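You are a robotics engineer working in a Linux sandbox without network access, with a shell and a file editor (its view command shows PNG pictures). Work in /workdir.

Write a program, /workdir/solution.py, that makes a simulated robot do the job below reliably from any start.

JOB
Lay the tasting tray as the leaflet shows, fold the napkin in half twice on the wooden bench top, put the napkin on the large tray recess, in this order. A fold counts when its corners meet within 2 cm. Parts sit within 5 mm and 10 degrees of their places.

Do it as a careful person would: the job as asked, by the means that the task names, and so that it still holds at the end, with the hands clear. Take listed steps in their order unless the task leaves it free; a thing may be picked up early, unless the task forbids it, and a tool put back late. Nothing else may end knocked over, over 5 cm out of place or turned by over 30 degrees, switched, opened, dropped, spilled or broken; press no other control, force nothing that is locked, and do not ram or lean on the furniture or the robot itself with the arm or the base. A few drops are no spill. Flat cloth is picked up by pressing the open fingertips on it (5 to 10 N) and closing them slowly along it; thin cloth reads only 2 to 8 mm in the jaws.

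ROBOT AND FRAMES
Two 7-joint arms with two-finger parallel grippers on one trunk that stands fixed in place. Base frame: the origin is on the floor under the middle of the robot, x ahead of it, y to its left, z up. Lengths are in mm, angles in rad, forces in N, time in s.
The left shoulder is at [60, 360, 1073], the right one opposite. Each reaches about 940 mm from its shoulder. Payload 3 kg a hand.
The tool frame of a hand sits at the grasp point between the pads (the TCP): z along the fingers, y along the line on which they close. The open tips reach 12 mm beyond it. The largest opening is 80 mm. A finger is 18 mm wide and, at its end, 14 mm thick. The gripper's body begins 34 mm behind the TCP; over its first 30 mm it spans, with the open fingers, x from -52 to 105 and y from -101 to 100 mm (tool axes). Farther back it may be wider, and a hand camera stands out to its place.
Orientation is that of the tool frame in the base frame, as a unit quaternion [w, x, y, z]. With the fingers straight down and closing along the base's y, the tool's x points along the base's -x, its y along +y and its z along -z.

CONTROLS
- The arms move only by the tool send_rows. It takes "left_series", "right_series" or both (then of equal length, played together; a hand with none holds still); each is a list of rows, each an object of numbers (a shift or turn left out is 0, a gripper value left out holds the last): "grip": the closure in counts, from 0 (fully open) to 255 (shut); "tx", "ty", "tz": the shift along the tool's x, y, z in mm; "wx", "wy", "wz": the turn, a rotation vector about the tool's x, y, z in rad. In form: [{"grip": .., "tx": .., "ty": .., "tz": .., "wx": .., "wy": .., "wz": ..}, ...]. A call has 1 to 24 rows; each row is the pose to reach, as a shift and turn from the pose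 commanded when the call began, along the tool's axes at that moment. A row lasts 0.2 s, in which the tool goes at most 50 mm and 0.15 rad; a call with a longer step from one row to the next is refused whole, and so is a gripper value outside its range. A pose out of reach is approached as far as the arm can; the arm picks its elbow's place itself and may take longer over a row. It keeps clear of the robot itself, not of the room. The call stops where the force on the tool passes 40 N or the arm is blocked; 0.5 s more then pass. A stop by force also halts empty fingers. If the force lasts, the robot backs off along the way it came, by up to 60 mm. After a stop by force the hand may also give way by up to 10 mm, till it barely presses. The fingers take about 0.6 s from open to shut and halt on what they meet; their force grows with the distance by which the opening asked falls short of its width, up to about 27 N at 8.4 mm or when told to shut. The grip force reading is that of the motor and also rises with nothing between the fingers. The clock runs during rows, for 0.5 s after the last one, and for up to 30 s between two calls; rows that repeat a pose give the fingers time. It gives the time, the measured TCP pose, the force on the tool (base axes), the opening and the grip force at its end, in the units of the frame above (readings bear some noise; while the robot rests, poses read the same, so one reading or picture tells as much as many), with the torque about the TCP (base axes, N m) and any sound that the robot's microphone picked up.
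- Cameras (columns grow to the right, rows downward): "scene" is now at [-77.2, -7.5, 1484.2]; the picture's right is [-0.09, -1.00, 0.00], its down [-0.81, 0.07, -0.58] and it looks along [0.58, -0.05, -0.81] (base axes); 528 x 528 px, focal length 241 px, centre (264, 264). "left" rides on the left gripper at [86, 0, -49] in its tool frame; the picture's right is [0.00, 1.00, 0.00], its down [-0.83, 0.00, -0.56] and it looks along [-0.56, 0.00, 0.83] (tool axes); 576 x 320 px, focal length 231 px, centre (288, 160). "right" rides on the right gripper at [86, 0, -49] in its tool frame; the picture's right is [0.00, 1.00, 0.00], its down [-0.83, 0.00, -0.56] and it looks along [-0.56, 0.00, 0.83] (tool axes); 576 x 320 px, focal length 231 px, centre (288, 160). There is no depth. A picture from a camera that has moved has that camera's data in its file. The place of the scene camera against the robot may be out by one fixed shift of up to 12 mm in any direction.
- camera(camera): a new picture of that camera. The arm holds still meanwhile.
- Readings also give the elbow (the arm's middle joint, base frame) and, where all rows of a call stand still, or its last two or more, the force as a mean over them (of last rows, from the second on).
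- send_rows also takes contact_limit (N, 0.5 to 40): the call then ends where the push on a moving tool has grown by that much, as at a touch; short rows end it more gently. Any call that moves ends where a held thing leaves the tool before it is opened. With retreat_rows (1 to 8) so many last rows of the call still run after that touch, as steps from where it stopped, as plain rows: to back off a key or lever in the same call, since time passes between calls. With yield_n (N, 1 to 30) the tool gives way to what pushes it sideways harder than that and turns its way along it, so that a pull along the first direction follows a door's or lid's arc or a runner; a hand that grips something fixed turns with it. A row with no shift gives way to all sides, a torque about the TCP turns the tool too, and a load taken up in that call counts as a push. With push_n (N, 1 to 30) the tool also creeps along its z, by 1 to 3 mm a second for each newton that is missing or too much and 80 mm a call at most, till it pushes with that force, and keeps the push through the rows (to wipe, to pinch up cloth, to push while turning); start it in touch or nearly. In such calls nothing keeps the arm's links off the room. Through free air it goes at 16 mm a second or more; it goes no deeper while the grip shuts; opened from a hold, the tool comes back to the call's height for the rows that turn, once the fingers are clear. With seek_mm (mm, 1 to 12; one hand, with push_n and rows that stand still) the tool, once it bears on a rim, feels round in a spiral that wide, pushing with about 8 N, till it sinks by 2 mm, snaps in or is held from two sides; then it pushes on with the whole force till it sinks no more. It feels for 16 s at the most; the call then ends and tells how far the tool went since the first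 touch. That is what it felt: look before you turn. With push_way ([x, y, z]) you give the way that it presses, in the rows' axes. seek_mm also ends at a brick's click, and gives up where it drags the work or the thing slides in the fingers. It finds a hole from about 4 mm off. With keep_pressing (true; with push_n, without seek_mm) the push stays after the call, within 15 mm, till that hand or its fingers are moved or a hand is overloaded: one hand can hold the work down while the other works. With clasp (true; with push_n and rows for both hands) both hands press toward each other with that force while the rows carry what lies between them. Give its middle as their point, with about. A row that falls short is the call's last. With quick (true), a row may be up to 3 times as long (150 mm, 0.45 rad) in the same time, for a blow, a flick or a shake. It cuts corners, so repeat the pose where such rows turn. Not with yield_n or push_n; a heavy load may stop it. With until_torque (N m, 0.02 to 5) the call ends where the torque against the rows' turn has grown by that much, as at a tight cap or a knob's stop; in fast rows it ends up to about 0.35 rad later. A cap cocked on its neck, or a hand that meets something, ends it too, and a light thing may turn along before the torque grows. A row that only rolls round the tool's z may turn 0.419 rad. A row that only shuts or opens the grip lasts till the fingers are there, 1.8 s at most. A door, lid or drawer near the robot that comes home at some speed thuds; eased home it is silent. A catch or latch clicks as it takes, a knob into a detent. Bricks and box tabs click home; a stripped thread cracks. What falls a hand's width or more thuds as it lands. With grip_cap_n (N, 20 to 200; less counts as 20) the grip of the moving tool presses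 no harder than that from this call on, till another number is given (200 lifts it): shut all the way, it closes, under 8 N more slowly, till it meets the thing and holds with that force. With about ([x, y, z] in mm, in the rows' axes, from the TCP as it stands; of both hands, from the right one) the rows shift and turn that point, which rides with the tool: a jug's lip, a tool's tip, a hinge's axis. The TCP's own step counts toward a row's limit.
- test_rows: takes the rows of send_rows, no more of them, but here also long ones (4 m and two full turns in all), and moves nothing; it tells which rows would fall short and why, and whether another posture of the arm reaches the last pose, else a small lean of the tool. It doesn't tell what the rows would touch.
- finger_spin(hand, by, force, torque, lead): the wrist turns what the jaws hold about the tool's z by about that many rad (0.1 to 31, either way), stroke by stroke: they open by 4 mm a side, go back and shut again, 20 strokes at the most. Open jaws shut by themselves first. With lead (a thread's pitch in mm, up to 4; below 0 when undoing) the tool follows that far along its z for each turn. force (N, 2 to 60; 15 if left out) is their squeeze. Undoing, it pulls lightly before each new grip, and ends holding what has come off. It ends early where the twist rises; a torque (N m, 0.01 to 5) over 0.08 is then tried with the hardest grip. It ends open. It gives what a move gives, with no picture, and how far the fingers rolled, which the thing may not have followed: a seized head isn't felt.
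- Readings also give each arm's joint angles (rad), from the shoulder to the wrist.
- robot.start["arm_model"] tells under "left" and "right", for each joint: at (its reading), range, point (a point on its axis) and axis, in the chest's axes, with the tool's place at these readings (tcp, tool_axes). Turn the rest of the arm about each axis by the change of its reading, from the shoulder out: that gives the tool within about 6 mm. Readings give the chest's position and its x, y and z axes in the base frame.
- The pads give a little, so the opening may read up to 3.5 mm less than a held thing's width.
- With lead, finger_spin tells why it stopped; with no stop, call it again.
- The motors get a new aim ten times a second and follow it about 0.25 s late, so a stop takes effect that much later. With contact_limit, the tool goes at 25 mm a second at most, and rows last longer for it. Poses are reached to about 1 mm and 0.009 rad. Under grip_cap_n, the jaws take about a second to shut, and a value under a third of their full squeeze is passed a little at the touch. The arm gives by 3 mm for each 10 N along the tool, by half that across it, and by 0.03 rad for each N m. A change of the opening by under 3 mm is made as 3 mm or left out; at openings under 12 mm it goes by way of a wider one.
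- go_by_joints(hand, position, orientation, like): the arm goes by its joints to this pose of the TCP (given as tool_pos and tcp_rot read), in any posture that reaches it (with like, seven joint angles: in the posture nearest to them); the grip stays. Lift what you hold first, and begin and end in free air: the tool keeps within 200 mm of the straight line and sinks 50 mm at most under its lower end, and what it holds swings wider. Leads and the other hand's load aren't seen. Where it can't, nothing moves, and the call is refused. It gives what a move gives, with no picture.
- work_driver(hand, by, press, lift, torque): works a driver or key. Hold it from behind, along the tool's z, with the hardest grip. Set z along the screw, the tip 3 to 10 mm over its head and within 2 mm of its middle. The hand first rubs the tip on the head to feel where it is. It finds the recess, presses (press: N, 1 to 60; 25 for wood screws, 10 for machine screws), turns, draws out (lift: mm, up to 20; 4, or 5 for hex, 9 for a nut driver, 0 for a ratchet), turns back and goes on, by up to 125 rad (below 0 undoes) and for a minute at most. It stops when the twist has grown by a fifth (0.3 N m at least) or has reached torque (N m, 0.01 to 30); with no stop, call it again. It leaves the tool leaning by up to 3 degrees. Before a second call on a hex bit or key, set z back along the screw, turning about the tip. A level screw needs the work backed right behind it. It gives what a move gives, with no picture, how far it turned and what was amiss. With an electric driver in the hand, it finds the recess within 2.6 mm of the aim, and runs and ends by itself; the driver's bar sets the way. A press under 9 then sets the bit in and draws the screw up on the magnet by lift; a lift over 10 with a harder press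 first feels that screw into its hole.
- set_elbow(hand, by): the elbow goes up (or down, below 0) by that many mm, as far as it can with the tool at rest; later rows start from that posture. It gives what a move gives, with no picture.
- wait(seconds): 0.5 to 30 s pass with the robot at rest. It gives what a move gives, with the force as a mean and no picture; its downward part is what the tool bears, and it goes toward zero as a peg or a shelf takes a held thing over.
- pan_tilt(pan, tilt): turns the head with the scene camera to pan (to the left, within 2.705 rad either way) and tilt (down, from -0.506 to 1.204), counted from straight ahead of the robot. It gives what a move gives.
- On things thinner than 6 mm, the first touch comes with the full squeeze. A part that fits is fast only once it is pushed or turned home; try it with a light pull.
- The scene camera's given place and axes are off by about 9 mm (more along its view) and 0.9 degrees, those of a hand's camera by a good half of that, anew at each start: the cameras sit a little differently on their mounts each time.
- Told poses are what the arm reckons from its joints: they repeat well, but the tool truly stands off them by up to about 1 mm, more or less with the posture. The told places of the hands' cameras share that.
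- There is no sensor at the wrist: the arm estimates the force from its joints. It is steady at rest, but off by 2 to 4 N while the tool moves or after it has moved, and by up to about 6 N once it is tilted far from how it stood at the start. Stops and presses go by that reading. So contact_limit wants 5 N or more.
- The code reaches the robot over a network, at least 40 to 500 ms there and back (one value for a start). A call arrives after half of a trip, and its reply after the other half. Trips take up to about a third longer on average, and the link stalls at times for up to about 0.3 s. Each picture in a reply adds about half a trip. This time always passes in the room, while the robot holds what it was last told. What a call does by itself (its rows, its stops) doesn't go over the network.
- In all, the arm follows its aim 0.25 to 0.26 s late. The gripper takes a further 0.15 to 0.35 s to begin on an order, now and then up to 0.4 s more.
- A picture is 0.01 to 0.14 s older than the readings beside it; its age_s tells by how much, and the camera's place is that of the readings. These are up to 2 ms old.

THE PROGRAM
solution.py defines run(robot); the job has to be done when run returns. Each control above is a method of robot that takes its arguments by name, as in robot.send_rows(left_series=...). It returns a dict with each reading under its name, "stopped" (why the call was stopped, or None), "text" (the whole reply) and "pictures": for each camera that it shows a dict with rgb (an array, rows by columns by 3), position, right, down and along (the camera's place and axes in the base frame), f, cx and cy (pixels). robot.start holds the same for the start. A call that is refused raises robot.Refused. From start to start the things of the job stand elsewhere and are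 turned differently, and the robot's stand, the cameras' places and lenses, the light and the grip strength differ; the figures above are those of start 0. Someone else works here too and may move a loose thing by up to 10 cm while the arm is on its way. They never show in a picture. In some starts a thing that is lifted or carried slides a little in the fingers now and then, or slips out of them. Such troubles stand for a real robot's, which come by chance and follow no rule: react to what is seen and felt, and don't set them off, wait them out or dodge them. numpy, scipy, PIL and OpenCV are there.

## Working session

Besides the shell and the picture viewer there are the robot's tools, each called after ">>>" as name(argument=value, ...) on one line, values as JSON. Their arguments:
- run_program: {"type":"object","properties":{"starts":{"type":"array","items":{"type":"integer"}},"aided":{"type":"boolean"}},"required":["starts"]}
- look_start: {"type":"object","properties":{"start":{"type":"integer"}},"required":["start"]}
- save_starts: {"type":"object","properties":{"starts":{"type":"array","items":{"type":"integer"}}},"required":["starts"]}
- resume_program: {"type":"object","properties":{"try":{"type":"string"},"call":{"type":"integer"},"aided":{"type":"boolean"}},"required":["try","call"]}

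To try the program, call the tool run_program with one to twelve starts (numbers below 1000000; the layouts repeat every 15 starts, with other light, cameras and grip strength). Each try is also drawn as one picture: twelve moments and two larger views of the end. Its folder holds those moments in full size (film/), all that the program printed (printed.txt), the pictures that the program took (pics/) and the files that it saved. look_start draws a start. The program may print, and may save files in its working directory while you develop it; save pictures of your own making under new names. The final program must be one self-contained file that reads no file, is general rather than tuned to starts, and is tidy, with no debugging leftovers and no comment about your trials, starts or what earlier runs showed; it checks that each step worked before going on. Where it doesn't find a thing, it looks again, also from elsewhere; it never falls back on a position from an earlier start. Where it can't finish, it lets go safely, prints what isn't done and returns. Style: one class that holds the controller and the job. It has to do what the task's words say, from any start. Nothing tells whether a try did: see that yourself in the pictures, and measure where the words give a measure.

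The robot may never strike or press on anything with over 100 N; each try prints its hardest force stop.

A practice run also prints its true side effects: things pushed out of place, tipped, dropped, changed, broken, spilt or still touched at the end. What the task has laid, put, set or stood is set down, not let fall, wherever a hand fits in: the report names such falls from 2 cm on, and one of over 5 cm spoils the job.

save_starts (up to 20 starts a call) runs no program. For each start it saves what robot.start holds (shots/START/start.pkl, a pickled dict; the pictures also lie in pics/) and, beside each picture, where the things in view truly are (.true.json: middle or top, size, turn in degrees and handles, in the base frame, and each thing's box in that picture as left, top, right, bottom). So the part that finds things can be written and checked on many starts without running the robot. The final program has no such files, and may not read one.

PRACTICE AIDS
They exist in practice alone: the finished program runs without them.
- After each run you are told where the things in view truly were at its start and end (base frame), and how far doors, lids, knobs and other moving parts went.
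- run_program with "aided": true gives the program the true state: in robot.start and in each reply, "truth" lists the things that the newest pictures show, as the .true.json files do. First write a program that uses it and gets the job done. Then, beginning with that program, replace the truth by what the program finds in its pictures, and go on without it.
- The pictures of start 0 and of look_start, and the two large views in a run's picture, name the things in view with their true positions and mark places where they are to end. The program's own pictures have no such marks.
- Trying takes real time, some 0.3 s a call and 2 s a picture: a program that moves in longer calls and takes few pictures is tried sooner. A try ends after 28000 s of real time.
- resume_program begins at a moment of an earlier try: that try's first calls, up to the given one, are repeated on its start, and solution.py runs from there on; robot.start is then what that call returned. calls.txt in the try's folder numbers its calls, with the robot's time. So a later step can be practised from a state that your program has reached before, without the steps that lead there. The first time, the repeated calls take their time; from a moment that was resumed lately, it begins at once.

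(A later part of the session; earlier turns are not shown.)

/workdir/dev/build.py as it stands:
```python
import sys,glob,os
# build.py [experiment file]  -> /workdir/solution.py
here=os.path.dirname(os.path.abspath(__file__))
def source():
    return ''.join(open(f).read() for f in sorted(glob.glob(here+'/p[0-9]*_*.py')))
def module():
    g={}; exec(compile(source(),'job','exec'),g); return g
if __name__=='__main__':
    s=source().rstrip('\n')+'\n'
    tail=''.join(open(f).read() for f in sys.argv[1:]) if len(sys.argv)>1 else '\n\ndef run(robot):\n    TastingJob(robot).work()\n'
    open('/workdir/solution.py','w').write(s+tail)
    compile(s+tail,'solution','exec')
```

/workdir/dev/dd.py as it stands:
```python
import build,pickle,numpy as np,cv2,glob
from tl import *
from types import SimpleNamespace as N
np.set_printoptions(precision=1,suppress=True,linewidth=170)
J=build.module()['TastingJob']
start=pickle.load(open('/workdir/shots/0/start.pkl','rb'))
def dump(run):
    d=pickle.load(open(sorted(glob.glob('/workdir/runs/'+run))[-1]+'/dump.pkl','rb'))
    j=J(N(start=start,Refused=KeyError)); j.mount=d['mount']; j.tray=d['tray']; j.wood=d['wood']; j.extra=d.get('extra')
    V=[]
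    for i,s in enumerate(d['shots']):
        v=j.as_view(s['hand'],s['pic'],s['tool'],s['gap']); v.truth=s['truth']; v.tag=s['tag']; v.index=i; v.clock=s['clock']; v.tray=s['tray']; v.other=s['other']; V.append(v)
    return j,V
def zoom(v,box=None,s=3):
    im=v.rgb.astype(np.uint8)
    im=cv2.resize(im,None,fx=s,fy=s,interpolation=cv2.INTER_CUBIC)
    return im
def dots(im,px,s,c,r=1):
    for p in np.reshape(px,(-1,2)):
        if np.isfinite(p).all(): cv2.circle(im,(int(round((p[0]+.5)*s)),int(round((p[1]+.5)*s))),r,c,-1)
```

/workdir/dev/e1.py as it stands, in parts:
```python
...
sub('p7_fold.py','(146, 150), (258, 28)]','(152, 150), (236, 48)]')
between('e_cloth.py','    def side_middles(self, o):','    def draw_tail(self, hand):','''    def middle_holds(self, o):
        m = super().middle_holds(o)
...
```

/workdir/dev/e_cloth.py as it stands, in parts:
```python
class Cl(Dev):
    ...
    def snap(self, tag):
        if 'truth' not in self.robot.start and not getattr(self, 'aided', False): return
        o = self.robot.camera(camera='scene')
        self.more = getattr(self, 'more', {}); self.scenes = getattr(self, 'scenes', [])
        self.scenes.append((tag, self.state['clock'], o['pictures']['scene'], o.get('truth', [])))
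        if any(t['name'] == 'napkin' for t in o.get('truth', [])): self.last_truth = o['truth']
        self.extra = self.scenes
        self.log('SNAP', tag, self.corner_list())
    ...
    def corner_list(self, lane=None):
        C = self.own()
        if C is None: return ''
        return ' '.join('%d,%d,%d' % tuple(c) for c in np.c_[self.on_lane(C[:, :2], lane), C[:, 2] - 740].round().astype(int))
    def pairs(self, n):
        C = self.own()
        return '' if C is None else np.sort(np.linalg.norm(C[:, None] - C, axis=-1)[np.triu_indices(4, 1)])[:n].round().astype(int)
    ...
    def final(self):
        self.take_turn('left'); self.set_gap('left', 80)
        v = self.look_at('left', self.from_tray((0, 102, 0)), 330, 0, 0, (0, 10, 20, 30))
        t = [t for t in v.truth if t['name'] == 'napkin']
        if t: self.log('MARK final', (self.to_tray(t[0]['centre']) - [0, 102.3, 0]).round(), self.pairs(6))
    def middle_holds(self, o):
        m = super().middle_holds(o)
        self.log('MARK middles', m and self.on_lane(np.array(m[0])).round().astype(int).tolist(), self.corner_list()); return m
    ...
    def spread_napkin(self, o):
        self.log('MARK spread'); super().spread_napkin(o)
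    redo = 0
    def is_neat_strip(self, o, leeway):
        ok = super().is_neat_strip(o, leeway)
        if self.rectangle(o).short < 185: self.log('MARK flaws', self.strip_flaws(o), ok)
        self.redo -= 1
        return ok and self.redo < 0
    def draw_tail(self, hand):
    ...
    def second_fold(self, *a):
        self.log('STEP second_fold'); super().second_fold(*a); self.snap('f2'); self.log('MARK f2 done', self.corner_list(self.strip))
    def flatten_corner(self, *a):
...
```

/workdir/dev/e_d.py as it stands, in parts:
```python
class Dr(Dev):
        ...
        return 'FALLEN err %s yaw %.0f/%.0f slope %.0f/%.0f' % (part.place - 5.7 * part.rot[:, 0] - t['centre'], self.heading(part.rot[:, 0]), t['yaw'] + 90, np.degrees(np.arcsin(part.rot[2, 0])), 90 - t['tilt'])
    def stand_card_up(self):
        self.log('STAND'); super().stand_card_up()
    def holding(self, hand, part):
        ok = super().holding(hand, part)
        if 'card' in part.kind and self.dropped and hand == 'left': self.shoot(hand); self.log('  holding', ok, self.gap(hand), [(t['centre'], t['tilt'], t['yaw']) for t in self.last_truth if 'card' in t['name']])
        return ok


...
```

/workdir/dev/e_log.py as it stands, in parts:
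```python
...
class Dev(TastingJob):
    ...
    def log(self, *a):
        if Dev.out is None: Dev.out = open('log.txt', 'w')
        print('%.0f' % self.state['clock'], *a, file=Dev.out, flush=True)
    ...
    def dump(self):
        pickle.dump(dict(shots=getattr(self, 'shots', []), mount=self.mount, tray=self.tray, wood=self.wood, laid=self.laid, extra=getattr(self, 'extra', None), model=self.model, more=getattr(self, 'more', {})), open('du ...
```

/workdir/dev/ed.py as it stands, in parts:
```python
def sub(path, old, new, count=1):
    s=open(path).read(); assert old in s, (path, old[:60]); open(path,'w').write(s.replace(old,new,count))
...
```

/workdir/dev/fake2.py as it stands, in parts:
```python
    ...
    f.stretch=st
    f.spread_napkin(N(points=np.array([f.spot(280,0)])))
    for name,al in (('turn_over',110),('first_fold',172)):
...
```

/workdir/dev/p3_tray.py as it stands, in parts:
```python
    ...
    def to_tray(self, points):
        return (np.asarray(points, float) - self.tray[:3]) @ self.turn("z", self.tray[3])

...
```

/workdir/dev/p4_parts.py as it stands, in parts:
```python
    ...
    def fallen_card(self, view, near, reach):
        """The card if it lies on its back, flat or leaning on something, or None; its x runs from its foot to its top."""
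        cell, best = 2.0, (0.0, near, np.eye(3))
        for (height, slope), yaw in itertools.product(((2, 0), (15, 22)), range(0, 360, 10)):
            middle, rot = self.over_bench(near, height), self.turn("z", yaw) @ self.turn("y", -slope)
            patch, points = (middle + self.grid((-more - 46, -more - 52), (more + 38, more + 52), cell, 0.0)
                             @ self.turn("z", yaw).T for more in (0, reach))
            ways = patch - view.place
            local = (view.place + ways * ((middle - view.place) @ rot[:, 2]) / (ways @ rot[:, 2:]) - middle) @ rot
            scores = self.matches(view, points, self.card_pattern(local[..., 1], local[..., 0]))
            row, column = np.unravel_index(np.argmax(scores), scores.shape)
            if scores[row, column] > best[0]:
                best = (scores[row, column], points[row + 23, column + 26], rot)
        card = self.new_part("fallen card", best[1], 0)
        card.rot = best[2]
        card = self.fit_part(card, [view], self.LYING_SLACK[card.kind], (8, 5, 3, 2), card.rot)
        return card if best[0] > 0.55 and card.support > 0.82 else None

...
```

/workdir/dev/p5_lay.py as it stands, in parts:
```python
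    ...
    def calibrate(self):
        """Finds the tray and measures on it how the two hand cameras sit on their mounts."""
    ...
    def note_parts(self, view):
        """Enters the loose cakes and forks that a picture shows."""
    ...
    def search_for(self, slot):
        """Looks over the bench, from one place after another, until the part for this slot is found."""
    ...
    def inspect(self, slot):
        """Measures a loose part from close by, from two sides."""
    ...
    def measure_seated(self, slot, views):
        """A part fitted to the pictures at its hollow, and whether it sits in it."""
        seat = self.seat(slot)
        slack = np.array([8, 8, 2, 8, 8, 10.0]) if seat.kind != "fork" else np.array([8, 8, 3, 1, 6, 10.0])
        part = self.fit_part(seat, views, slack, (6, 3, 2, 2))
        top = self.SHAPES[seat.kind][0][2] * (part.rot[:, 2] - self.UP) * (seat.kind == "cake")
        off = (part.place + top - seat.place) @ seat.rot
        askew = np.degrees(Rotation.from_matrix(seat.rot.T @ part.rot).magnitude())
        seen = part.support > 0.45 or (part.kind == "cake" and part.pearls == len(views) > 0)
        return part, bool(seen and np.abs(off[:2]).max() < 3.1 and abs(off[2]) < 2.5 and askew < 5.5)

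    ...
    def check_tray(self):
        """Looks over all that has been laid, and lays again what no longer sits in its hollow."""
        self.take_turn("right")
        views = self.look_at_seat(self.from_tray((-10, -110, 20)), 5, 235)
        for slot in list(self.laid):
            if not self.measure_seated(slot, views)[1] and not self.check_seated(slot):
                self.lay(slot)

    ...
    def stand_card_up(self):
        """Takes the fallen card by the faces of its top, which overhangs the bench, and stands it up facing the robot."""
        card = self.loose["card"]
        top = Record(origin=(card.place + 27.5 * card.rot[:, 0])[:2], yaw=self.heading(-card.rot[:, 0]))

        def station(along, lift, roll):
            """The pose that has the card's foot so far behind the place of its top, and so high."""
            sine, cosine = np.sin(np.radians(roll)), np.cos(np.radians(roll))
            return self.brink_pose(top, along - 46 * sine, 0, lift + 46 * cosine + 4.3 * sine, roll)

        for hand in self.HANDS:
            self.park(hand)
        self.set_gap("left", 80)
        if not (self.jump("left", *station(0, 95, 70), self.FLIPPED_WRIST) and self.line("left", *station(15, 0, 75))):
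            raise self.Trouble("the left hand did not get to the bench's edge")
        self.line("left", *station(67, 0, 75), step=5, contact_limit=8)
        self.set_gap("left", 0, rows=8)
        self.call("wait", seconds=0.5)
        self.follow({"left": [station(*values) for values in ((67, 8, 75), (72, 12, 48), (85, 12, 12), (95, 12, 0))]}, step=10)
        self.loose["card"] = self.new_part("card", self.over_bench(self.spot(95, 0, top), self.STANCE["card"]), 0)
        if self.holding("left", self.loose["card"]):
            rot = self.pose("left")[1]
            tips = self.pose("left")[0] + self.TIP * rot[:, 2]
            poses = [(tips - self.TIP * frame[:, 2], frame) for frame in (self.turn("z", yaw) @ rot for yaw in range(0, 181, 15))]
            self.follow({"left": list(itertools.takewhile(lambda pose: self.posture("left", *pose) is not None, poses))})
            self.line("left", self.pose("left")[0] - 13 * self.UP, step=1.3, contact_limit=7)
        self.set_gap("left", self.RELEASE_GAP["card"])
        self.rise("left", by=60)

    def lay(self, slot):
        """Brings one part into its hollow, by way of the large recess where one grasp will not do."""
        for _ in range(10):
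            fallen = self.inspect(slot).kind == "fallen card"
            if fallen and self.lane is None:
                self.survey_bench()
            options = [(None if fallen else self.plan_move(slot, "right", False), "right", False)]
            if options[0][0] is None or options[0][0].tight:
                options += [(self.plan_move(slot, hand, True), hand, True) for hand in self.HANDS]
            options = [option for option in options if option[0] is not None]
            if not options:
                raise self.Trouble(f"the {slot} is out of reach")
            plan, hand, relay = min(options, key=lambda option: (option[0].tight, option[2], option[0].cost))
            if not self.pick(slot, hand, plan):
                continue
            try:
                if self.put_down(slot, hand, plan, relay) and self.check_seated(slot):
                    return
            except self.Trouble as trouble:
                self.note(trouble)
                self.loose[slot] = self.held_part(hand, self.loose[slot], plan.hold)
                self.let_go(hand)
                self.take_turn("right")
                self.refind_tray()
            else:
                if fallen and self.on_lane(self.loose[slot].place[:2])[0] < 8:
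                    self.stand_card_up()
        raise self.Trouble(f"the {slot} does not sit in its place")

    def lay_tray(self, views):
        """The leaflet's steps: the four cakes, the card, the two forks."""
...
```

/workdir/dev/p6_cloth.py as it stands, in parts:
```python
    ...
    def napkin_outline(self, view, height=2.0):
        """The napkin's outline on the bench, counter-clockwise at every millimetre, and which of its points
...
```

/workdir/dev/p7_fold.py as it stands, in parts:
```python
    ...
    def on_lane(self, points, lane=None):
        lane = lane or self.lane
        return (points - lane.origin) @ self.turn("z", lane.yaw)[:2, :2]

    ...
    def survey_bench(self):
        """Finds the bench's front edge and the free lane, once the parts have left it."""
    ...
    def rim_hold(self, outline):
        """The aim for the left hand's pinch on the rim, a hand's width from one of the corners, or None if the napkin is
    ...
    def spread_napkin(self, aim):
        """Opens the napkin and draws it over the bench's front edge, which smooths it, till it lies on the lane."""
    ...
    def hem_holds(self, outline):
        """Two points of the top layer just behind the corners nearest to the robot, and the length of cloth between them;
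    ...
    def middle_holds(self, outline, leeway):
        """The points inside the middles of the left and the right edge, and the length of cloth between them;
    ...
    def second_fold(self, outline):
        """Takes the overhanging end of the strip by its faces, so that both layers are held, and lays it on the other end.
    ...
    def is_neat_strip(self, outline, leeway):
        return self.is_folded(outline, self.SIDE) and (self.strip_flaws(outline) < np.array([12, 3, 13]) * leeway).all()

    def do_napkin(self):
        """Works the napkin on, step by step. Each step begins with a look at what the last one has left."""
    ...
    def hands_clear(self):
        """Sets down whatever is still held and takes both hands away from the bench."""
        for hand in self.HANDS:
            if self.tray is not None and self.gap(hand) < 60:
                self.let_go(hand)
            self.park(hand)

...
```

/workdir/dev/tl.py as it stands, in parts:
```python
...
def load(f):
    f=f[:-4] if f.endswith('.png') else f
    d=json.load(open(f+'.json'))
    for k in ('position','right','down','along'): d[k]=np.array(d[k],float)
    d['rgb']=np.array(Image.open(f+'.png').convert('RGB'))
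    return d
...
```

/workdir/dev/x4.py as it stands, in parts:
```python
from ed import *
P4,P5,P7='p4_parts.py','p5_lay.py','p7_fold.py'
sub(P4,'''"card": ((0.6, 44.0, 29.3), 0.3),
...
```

```bash
cd /workdir/runs; for s in 0 1 8 9 13; do echo == $s; sed -n '/DROP/,$p' 056_start$s/log.txt | grep -v "route\|File\|~~\|before release\|purpose\|STOP\|holding True" | cut -c1-150 | head -18; done
```

```text
== 0
217 DROP 1 [668.5  97.2 824.7]
244 inspect card [719.6  99.5 742.2] 0.75 FALLEN err [ 2.   0.5 -0.4] yaw 1/0 slope -4/-4
269 pick card left True cost 0.0 [-33.5   0.   14.5] pitch 0 lean 0 gap 11.2 18.1
279   carried card 11.2 FALLEN err [-0.3 -0.2 -0.2] yaw 180/180 slope 0/-2
289 STAND
332 inspect card [616.1 212.9 778.5] 0.81 err [ 0.1 -0.1 -0. ] yaw -0 tilt 0/0
353 pick card right True cost 0.0 [0.  0.3 9.3] pitch 0 lean 17 gap 1.7 17.3
363   carried card 1.7 err [ 0.3  0.5 -0.3] yaw -0 tilt 17/17
391 seated card True [ 0.2 -0.4  0.8] 0.91 err [-0.9  0.4  0.8] yaw -0 tilt 0/0
391 DONE
== 1
206 DROP 0 [634.  191.7 823.5]
207   SHORT {'right': (array([648.8, 190. , 819.3]), array([679. , 190.9, 813.5]), array([ 0.7,  1.4,  0. ,  0.4, -0. ,  1.3, -0.8]))}
241 inspect card [592.6 191.6 743.4] 1.00 FALLEN err [-1.7  0.5  0.8] yaw 179/-1 slope -4/-4
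270 pick card left True cost 0.0 [-33.5   0.   14.5] pitch 0 lean 0 gap 11.1 18.8
273   carried card 11.1 FALLEN err [-0.7  0.1  2.2] yaw -180/1 slope -0/-7
288 STAND
335 inspect card [616.4 237.  779.4] 0.88 err [-0.6 -0.   0.9] yaw 1 tilt 0/0
360 pick card right True cost 2.0 [0.  0.1 9.6] pitch -8 lean 21 gap 1.6 22.8
372   carried card 1.1 err [-10.3   0.1  26.1] yaw -0 tilt 21/21
398   HOLD changed card [0.  0.1 9.6] [-0.  -4.  38.4]
408 seated card False [-0.1 -5.3  2.5] 0.90 err [-0.5 -0.2 -0.4] yaw 0 tilt 3/4
416 inspect card [ 917.5 -267.8  790.4] 0.94 err [-0.5 -0.2 -0. ] yaw 0 tilt 3/4
438 pick card right True cost 16.2 [ 0.   0.  21.6] pitch 0 lean 21 gap 1.6 23.3
447   carried card 1.6 err [ 0.9  0.1 -0.7] yaw 2 tilt 21/21
480 seated card True [-0.  -1.6  2.3] 0.89 err [-0.2 -0.6 -0.7] yaw -0 tilt 3/3
480 DONE
== 8
284 DROP 3 [ 796.7 -141.2  830.8]
309 inspect card [ 840.5 -162.8  751. ] 0.99 FALLEN err [ 0.3 -1.5 -0.6] yaw -25/-25 slope -4/-4
346 pick card right True cost 0.0 [-33.5   0.   14.5] pitch 0 lean 0 gap 11.2 16.8
360   carried card 11.2 FALLEN err [-0.1 -1.2  0.3] yaw -180/180 slope 0/-3
377 STAND
428 inspect card [619.3 210.4 777.3] 0.86 err [ 0.3 -0.6 -1.2] yaw -0 tilt 0/1
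449 pick card right True cost 0.0 [0.  0.3 8.6] pitch 0 lean 17 gap 1.7 24.0
460   carried card 1.7 err [ 0.3 -0.3 -1.6] yaw -0 tilt 17/17
490 seated card True [ 0.6 -1.3  0.9] 0.93 err [-0.8 -0.6  0.1] yaw -0 tilt 0/0
490 DONE
== 9
267 DROP 1 [758.   40.9 830.8]
272   SHORT {'right': (array([799.9,  39.6, 824.5]), array([799.8,  39.7, 756.4]), array([ 0.4,  1.4,  0.2,  0.5,  0.3,  1.1, -1.3]))}
330 inspect card [806.   55.3 779.1] 0.46 err [ 6.   4.3 -8.4] yaw 7 tilt 13/0
358 pick card right True cost 12.0 [-0.  -0.1  9. ] pitch 0 lean 17 gap 1.7 19.4
366   carried card 1.7 err [ 3.   2.6 -9.5] yaw 4 tilt 22/17
399 seated card False [ 3.1 -5.8 -0.6] 0.58 err [ 3.7  2.6 -3.3] yaw 0 tilt 4/3
410 inspect card [ 877.2 -297.7  791.2] 0.92 err [0.2 0.  0.7] yaw 1 tilt 4/4
430 pick card right True cost 15.2 [-0.  -0.2 20.7] pitch 0 lean 17 gap 1.7 18.6
433   carried card 1.7 err [0.3 0.5 1.2] yaw 1 tilt 17/17
464 seated card True [ 0.4 -2.1 -0.1] 0.85 err [0.1 0.6 0.2] yaw 0 tilt 0/1
464 DONE
== 13
263 DROP 3 [ 793.5 -140.6  830.3]
287 inspect card [ 840.5 -138.7  749.7] 0.91 FALLEN err [ 0.8  1.1 -1.8] yaw 2/3 slope -5/-4
318 pick card right True cost 0.0 [-33.5   0.   14.5] pitch 0 lean 0 gap 11.0 20.6
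329   carried card 11.0 FALLEN err [-1.3  1.1 -0.2] yaw -180/180 slope -0/-3
340 STAND
383 inspect card [618.6 167.3 779.2] 0.96 err [-0.4  0.3  0.7] yaw 0 tilt 0/0
402 pick card right True cost 0.0 [0.  0.2 9.1] pitch 0 lean 17 gap 1.7 21.6
412   carried card 1.7 err [ 0.   0.6 -0. ] yaw 1 tilt 17/17
441 seated card True [0.6 0.9 1.1] 0.88 err [0.1 1.3 0.7] yaw 1 tilt 0/0
441 DONE
```

```bash
cd /workdir/dev
cat > x5.py <<'E'
from ed import *
P4,P5,P7='p4_parts.py','p5_lay.py','p7_fold.py'
sub(P5,'''    def stand_card_up(self):
        """Takes the fallen card by the faces of its top, which overhangs the bench, and stands it up facing the robot."""''',
'''    def stand_card_up(self, turn):
        """Takes the fallen card by the faces of its top, which overhangs the bench, turns it so far and stands it up."""''')
sub(P5,'range(0, 181, 15))]','range(0, turn + 1, 15))]')
sub(P5,'''        for _ in range(10):
            fallen = self.inspect(slot).kind == "fallen card"
            if fallen and self.lane is None:
                self.survey_bench()
''','''        fallen = backward = False
        for _ in range(10):
            part = self.inspect(slot)
            backward = backward if fallen else part.rot[0, 0] > 0
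            fallen = part.kind == "fallen card"
            if fallen and self.lane is None:
                self.survey_bench()
''')
sub(P5,'self.stand_card_up()','self.stand_card_up(180 if backward else 0)')
sub(P5,'abs(off[2]) < 2.5 and','abs(off[2]) < (2.0 if slot == "card" else 2.5) and')
sub(P4,'The card if it lies on its back, flat or','The card if it has toppled and lies flat or')
sub(P4,'lies flat or leaning on something','lies flat or leans on something')
sub('e_d.py','''def stand_card_up(self):
        self.log('STAND'); super().stand_card_up()''','''def stand_card_up(self, turn):
        self.log('STAND'); super().stand_card_up(turn)''')
C='e_cloth.py'
sub(C,'''    def middle_holds(self, o):
        m = super().middle_holds(o)''','''    def middle_holds(self, o, leeway):
        m = super().middle_holds(o, leeway)''')
sub(C,'''        self.log('MARK spread'); super().spread_napkin(o)
    redo = 0
''','''        self.log('MARK spread', self.on_lane(o[0]).round()); super().spread_napkin(o)
    def fetch_napkin(self, o):
        self.log('MARK fetch'); super().fetch_napkin(o)
    def tail_of(self, strip):
        t = super().tail_of(strip); self.log('MARK tail %.0f' % t, self.corner_list(strip)); return t
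    def centre_napkin(self):
        r = super().centre_napkin(); self.log('MARK centred notch %.0f' % r, self.pairs(6)); return r
    def survey_napkin(self, along):
        if self.state['clock'] > self.CAP: raise KeyboardInterrupt
        return super().survey_napkin(along)
    CAP = 1700
''')
sub(C,'''        self.redo -= 1
        return ok and self.redo < 0''','''        return ok''')
sub(C,'''super().second_fold(*a); self.snap('f2'); self.log('MARK f2 done', self.corner_list(self.strip))''','''r = super().second_fold(*a); self.log('MARK f2 done seen %.0f' % r, self.pairs(6), self.corner_list(self.strip)); return r''')
E
python3 x5.py; cat > e_6.py <<'E'


def run(robot):
    j = Cl(robot)
    try:
        j.lay_tray(j.calibrate())
    except Exception:
        j.log(traceback.format_exc())
    try:
        j.log('MARK LAID')
        j.CAP = j.state['clock'] + 1000
        j.do_napkin()
        j.check_tray()
        j.final()
    except BaseException:
        j.log(traceback.format_exc())
    try: j.hands_clear()
    except Exception: j.log(traceback.format_exc())
    j.dump()
E
cat > e_q.py <<'E'


def run(robot):
    j = Cl(robot)
    try:
        for view in j.calibrate():
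            j.note_parts(view)
        for slot in j.CAKES + ("card",):
            if slot not in j.loose: j.search_for(slot)
        for slot in j.CAKES + ("card",):
            if j.to_tray(j.loose[slot].place)[1] > 150: j.lay(slot)
        j.log('MARK LAID')
        j.CAP = j.state['clock'] + 900
        j.do_napkin()
        j.final()
    except BaseException:
        j.log(traceback.format_exc())
    try: j.hands_clear()
    except Exception: j.log(traceback.format_exc())
    j.dump()
E
cat fake.py | head -70; grep -n "def on_lane" -A3 p7_fold.py; cat rs.py
```

```text
# a kinematic stand-in for the robot, to check reach and code paths of the napkin moves offline
import sys
from dd import *
from scipy.spatial.transform import Rotation as Ro
class Fake(J):
    def __init__(s, run):
        j,V=dump(run); J.__init__(s,N(start=dict(start),Refused=KeyError)); s.mount,s.tray,s.wood=j.mount,j.tray,j.wood
        s.state=dict(start); s.V=V; s.bad=0
    def put(s,h,p,R,tag=''):
        q=s.posture(h,p,R,s.joints(h)) if tag!='jump' else None
        if q is None: q=s.posture(h,p,R)
        if q is None: s.bad+=1; print('  UNREACH',h,p.round(),'yaw %.0f'%(s.heading(R[:,1])-90),'lean %.0f'%np.degrees(np.arccos(-R[2,2]))); q=s.joints(h)
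        x,y,z,w=Ro.from_matrix(R).as_quat(); s.state[h+'_tool_pos']=p; s.state[h+'_tcp_rot']=[w,x,y,z]; s.state[h+'_joint angles']=q
    def apart(s):
        # least distance between hand boxes (sampled), and between wrist/forearm axes
        P=[]
        (pl,Rl),(pr,Rr)=s.pose('left'),s.pose('right')
        pts=np.concatenate([np.stack(np.meshgrid(*[np.linspace(a,b,6) for a,b in zip(*bx)]),-1).reshape(-1,3) for bx in s.hand_boxes(3)])
        d=min(s.clearance(pl,Rl,3,pr+pts@Rr.T),s.clearance(pr,Rr,3,pl+pts@Rl.T))
        for h in s.HANDS:
            t,R,pt,ax=s.forward(h,s.joints(h)); c=[pt[3],pt[5],t-R[:,2]*225,t-R[:,2]*120]
            P.append(np.concatenate([np.linspace(a,b,8) for a,b in zip(c,c[1:])]))
        return d,np.linalg.norm(P[0][:,None]-P[1],axis=-1).min()
    def call(s,control,**a):
        s.state['stopped']=None
        if control=='go_by_joints':
            w,x,y,z=a['orientation']; s.put(a['hand'],np.array(a['position']),Ro.from_quat([x,y,z,w]).as_matrix(),'jump')
        if control=='send_rows':
            B={h:s.pose(h) for h in s.HANDS if h+'_series' in a}; n=len(a[next(iter(B))+'_series']); worst=[1e9,1e9]; lean={h:0 for h in B}
            for i in range(n):
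                for h,(p,R) in B.items():
                    r=a[h+'_series'][i]; g=lambda *k:np.array([r.get(x,0.) for x in k])
                    if i%3==2 or i==n-1: s.put(h,p+R@g('tx','ty','tz'),R@Ro.from_rotvec(g('wx','wy','wz')).as_matrix()); lean[h]=max(lean[h],np.degrees(np.arccos(min(1,-s.pose(h)[1][2,2]))))
                    if 'grip' in r: s.state[h+'_finger_gap']=max(2,80*(1-r['grip']/255)); s.state[h+'_grasp_force']=20*(r['grip']>250)
                if i%3==2 or i==n-1: worst=np.minimum(worst,s.apart())
            if worst[0]<-5 or worst[1]<185: print('   near',np.round(worst),{h:(round(lean[h]),s.pose(h)[0].round().tolist()) for h in B})
        return True
    def C(s,tip,yaw): return N(tip=np.array(tip,float),inward=s.level(yaw),sure=True,clean=True,opening=90,blunt=0,index=0)
    def shoot(s,h): return None
    def see_corner(s,h,near,yaw):
        s.set_gap(h,80); s.look_at(h,s.over_bench(near,0),230,yaw,-15,(0,10,20,30,40)); return s.C(near-(25 if s.stage!='f2' else 35)*s.level(yaw),yaw)
    def hanging_shape(s):
        top=s.pose('left')[0]
        for yaw in (112,52,82):
            s.shot=False; s.look_at("right", s.over_bench(top, 220), 280, yaw, 70, (0, -8)); 
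            if not s.shot: print('  NO VIEW',yaw)
        return np.array([top+[x*h/90+s.off[0],y*h/90+s.off[1],h-s.length] for h in range(0,120,3) for x in(-30,0,30) for y in(-30,0,30)])
    def shoot(s,h): s.shot=True
    def stretch(s,most):
        (l,R),r=s.pose('left'),s.pose('right')[0]; s.line('left',r+s.unit(l-r)*(most-45),R); return s.span()
    def rim_hold(s,o): return s.C(o.points.mean(0)+[-50,0],s.ry)
    def napkin_outline(s,*a): return True
    def near_corners(s,o,yaw):
        if yaw<-60: return [s.C(s.from_tray((x,190,0))[:2],0) for x in (80,-72)]
        return [s.C(s.spot(s.lane,s.t,a),0) for a in (152,-152)]
    def rectangle(s,o): return N(middle=o.points.mean(0),yaw=s.sq,long=160)
if __name__=='__main__':
  for run in sys.argv[1:]:
    f=Fake(run); v=[v for v in f.V if 'survey' in v.tag] or [v for v in f.V if v.hand=='left']
    J.find_lane(f,v[0]); TL=f.from_tray((0,212.5,0))[1]; print(run,'lane',f.lane.origin,f.brink.origin,'TL %.0f'%TL); f.stage=''
    o=N(points=np.array([f.lane.origin+[140,-40]]))
    for f.length,f.ry,f.off,f.t in ((260,0,(60,60),-30),(400,-170,(-60,-60),30)):
        print('fold1',f.length); f.take_turn('left'); f.first_fold(o)
    f.t=0; print('fold2'); f.take_turn('left'); f.stage='f2'; f.second_fold(o)
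    f.sq=10; c=np.array([f.brink.origin[0]+178,TL+145]); print('carry'); f.carry_napkin(N(points=c+np.array([f.level(a)*78 for a in range(0,360,5)])))
55:    def on_lane(self, points, lane=None):
56-        lane = lane or self.lane
57-        return (points - lane.origin) @ self.turn("z", lane.yaw)[:2, :2]
58-
import sys,glob,re
# rs.py RUN: the napkin's story, short
for d in sorted(glob.glob('/workdir/runs/'+sys.argv[1]+'*'),key=lambda s:int(s.split('start')[-1].split('_')[0])):
    L=open(d+'/log.txt').read().split('\n'); k=[i for i,l in enumerate(L) if 'LAID' in l]
    out='== '+d.split('/')[-1]+(' TRAYFAIL' if k and 'Traceback' in ' '.join(L[:k[0]]) else '')+' '
    for l in L[k[0] if k else 0:]:
        w=re.sub(r'\s+',' ',l).replace('[ ','[').replace(', ',',').replace('array','').split(' ')
        if len(w)<2: continue
        t,r=w[0],' '.join(w[2:])
        if w[1]=='pinch': out+=' P('+re.sub(r'[lr] y\S+ p\S+ gap ','',r)[:-1]+')'
        elif w[1]=='caught': out+=' C(%s)'%' '.join(w[4:])
        elif w[1]=='stretch': out+=' S'+w[4]
        elif w[1]=='STEP' and w[2]=='draw_tail': out+=' TAIL'
        elif w[1]=='NOTE': out+=' !'+r[:40]
        elif w[1] in('STOP','SHORT'): out+=' '+w[1]
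        elif w[1]=='MARK' and w[2]=='tips': out+=' K'+' '.join(w[3:5])
        elif w[1]=='MARK' and (len(sys.argv)<3 or re.search(sys.argv[2],r)): out+='\n'+t+' '+r
        elif 'Error' in l: out+='\n'+l
    print(out)
```

```bash
cd /workdir/dev; sed -i 's/f.spread_napkin(N(points=np.array(\[f.spot(280,0)\])))/f.spread_napkin((f.spot(270,50),(-90,-180)))/' fake2.py; python3 fake2.py 054_start15 2>&1 | tail -20; cat > t_s.py <<'E'
from dd import *
import traceback
for d in sorted(glob.glob('/workdir/runs/054_start*')):
    name=d.split('/')[-1]; j,V=dump(name); more=pickle.load(open(d+'/dump.pkl','rb'))['more']
    if 'lane' not in more: continue
    j.lane=more['lane']; j.state=dict(j.state); j.state['right_tool_pos']=[430,-450,1030]; s=name
    for v in V:
        if v.tag.startswith('survey_napkin'):
            o=j.napkin_outline(v)
            if not o: continue
            try:
                a=j.rim_hold(o); s+=' |'+('R' if a else 'r')+('M' if j.middle_holds(o,1) else '')+('H' if j.hem_holds(o) else '')+('N' if j.is_neat_strip(o,1) else '')
            except Exception: traceback.print_exc()
        if v.tag.startswith('second_fold'):
            pass
    print(s)
E
python3 t_s.py; pip list 2>/dev/null | grep -i -E "flake|lint"
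```

```text
054_start15 [549.5 214. ]
 stretch
 stretch
 stretch
 stretch
turn_over
   pitch [0, 0] [ 0.9  1.2 -0.5  1.2  0.6  0.9  2. ]
   end [(array([236., 132.]), 48, 0), (array([ 236., -124.]), 48, 24)]
first_fold
   pitch [0, -7] [ 0.7  1.3 -0.2  0.8  0.4  1.   2. ]
   end [(array([165., 132.]), 24, 0), (array([ 165., -132.]), 24, 7)]
054_start15 |R |RH |RMH |RMH |RHN |RMH |RHN |R
054_start17 |R |RH |RMH |RH |RH |R |r |r |r |r
054_start19 |R |RH |RH |RMH |RH |RMH |RHN |R
054_start20 |R |RH |RMH |RHN |RHN |R
054_start21 |R |R |R |R |R |R |RH |RH |RMH
054_start22 |R |RMH |R |RH |RH |RH |RH |RMH
054_start23 |R |RH |RH |RH |R |R |R |R |R
054_start25 |R |RMH |RMH |RHN |RHN |R
054_start26 |R |RH |RMH |RHN |R |R |R |R |R |R
054_start27 |R |RH |RMH |RHN |RMH |RH |RH |RMH
054_start29 |R |R |R |R |RH |RMH |RHN |R
```

```bash
cd /workdir/dev; python3 build.py e_log.py e_cloth.py e_6.py
```

```text
(no output)
```

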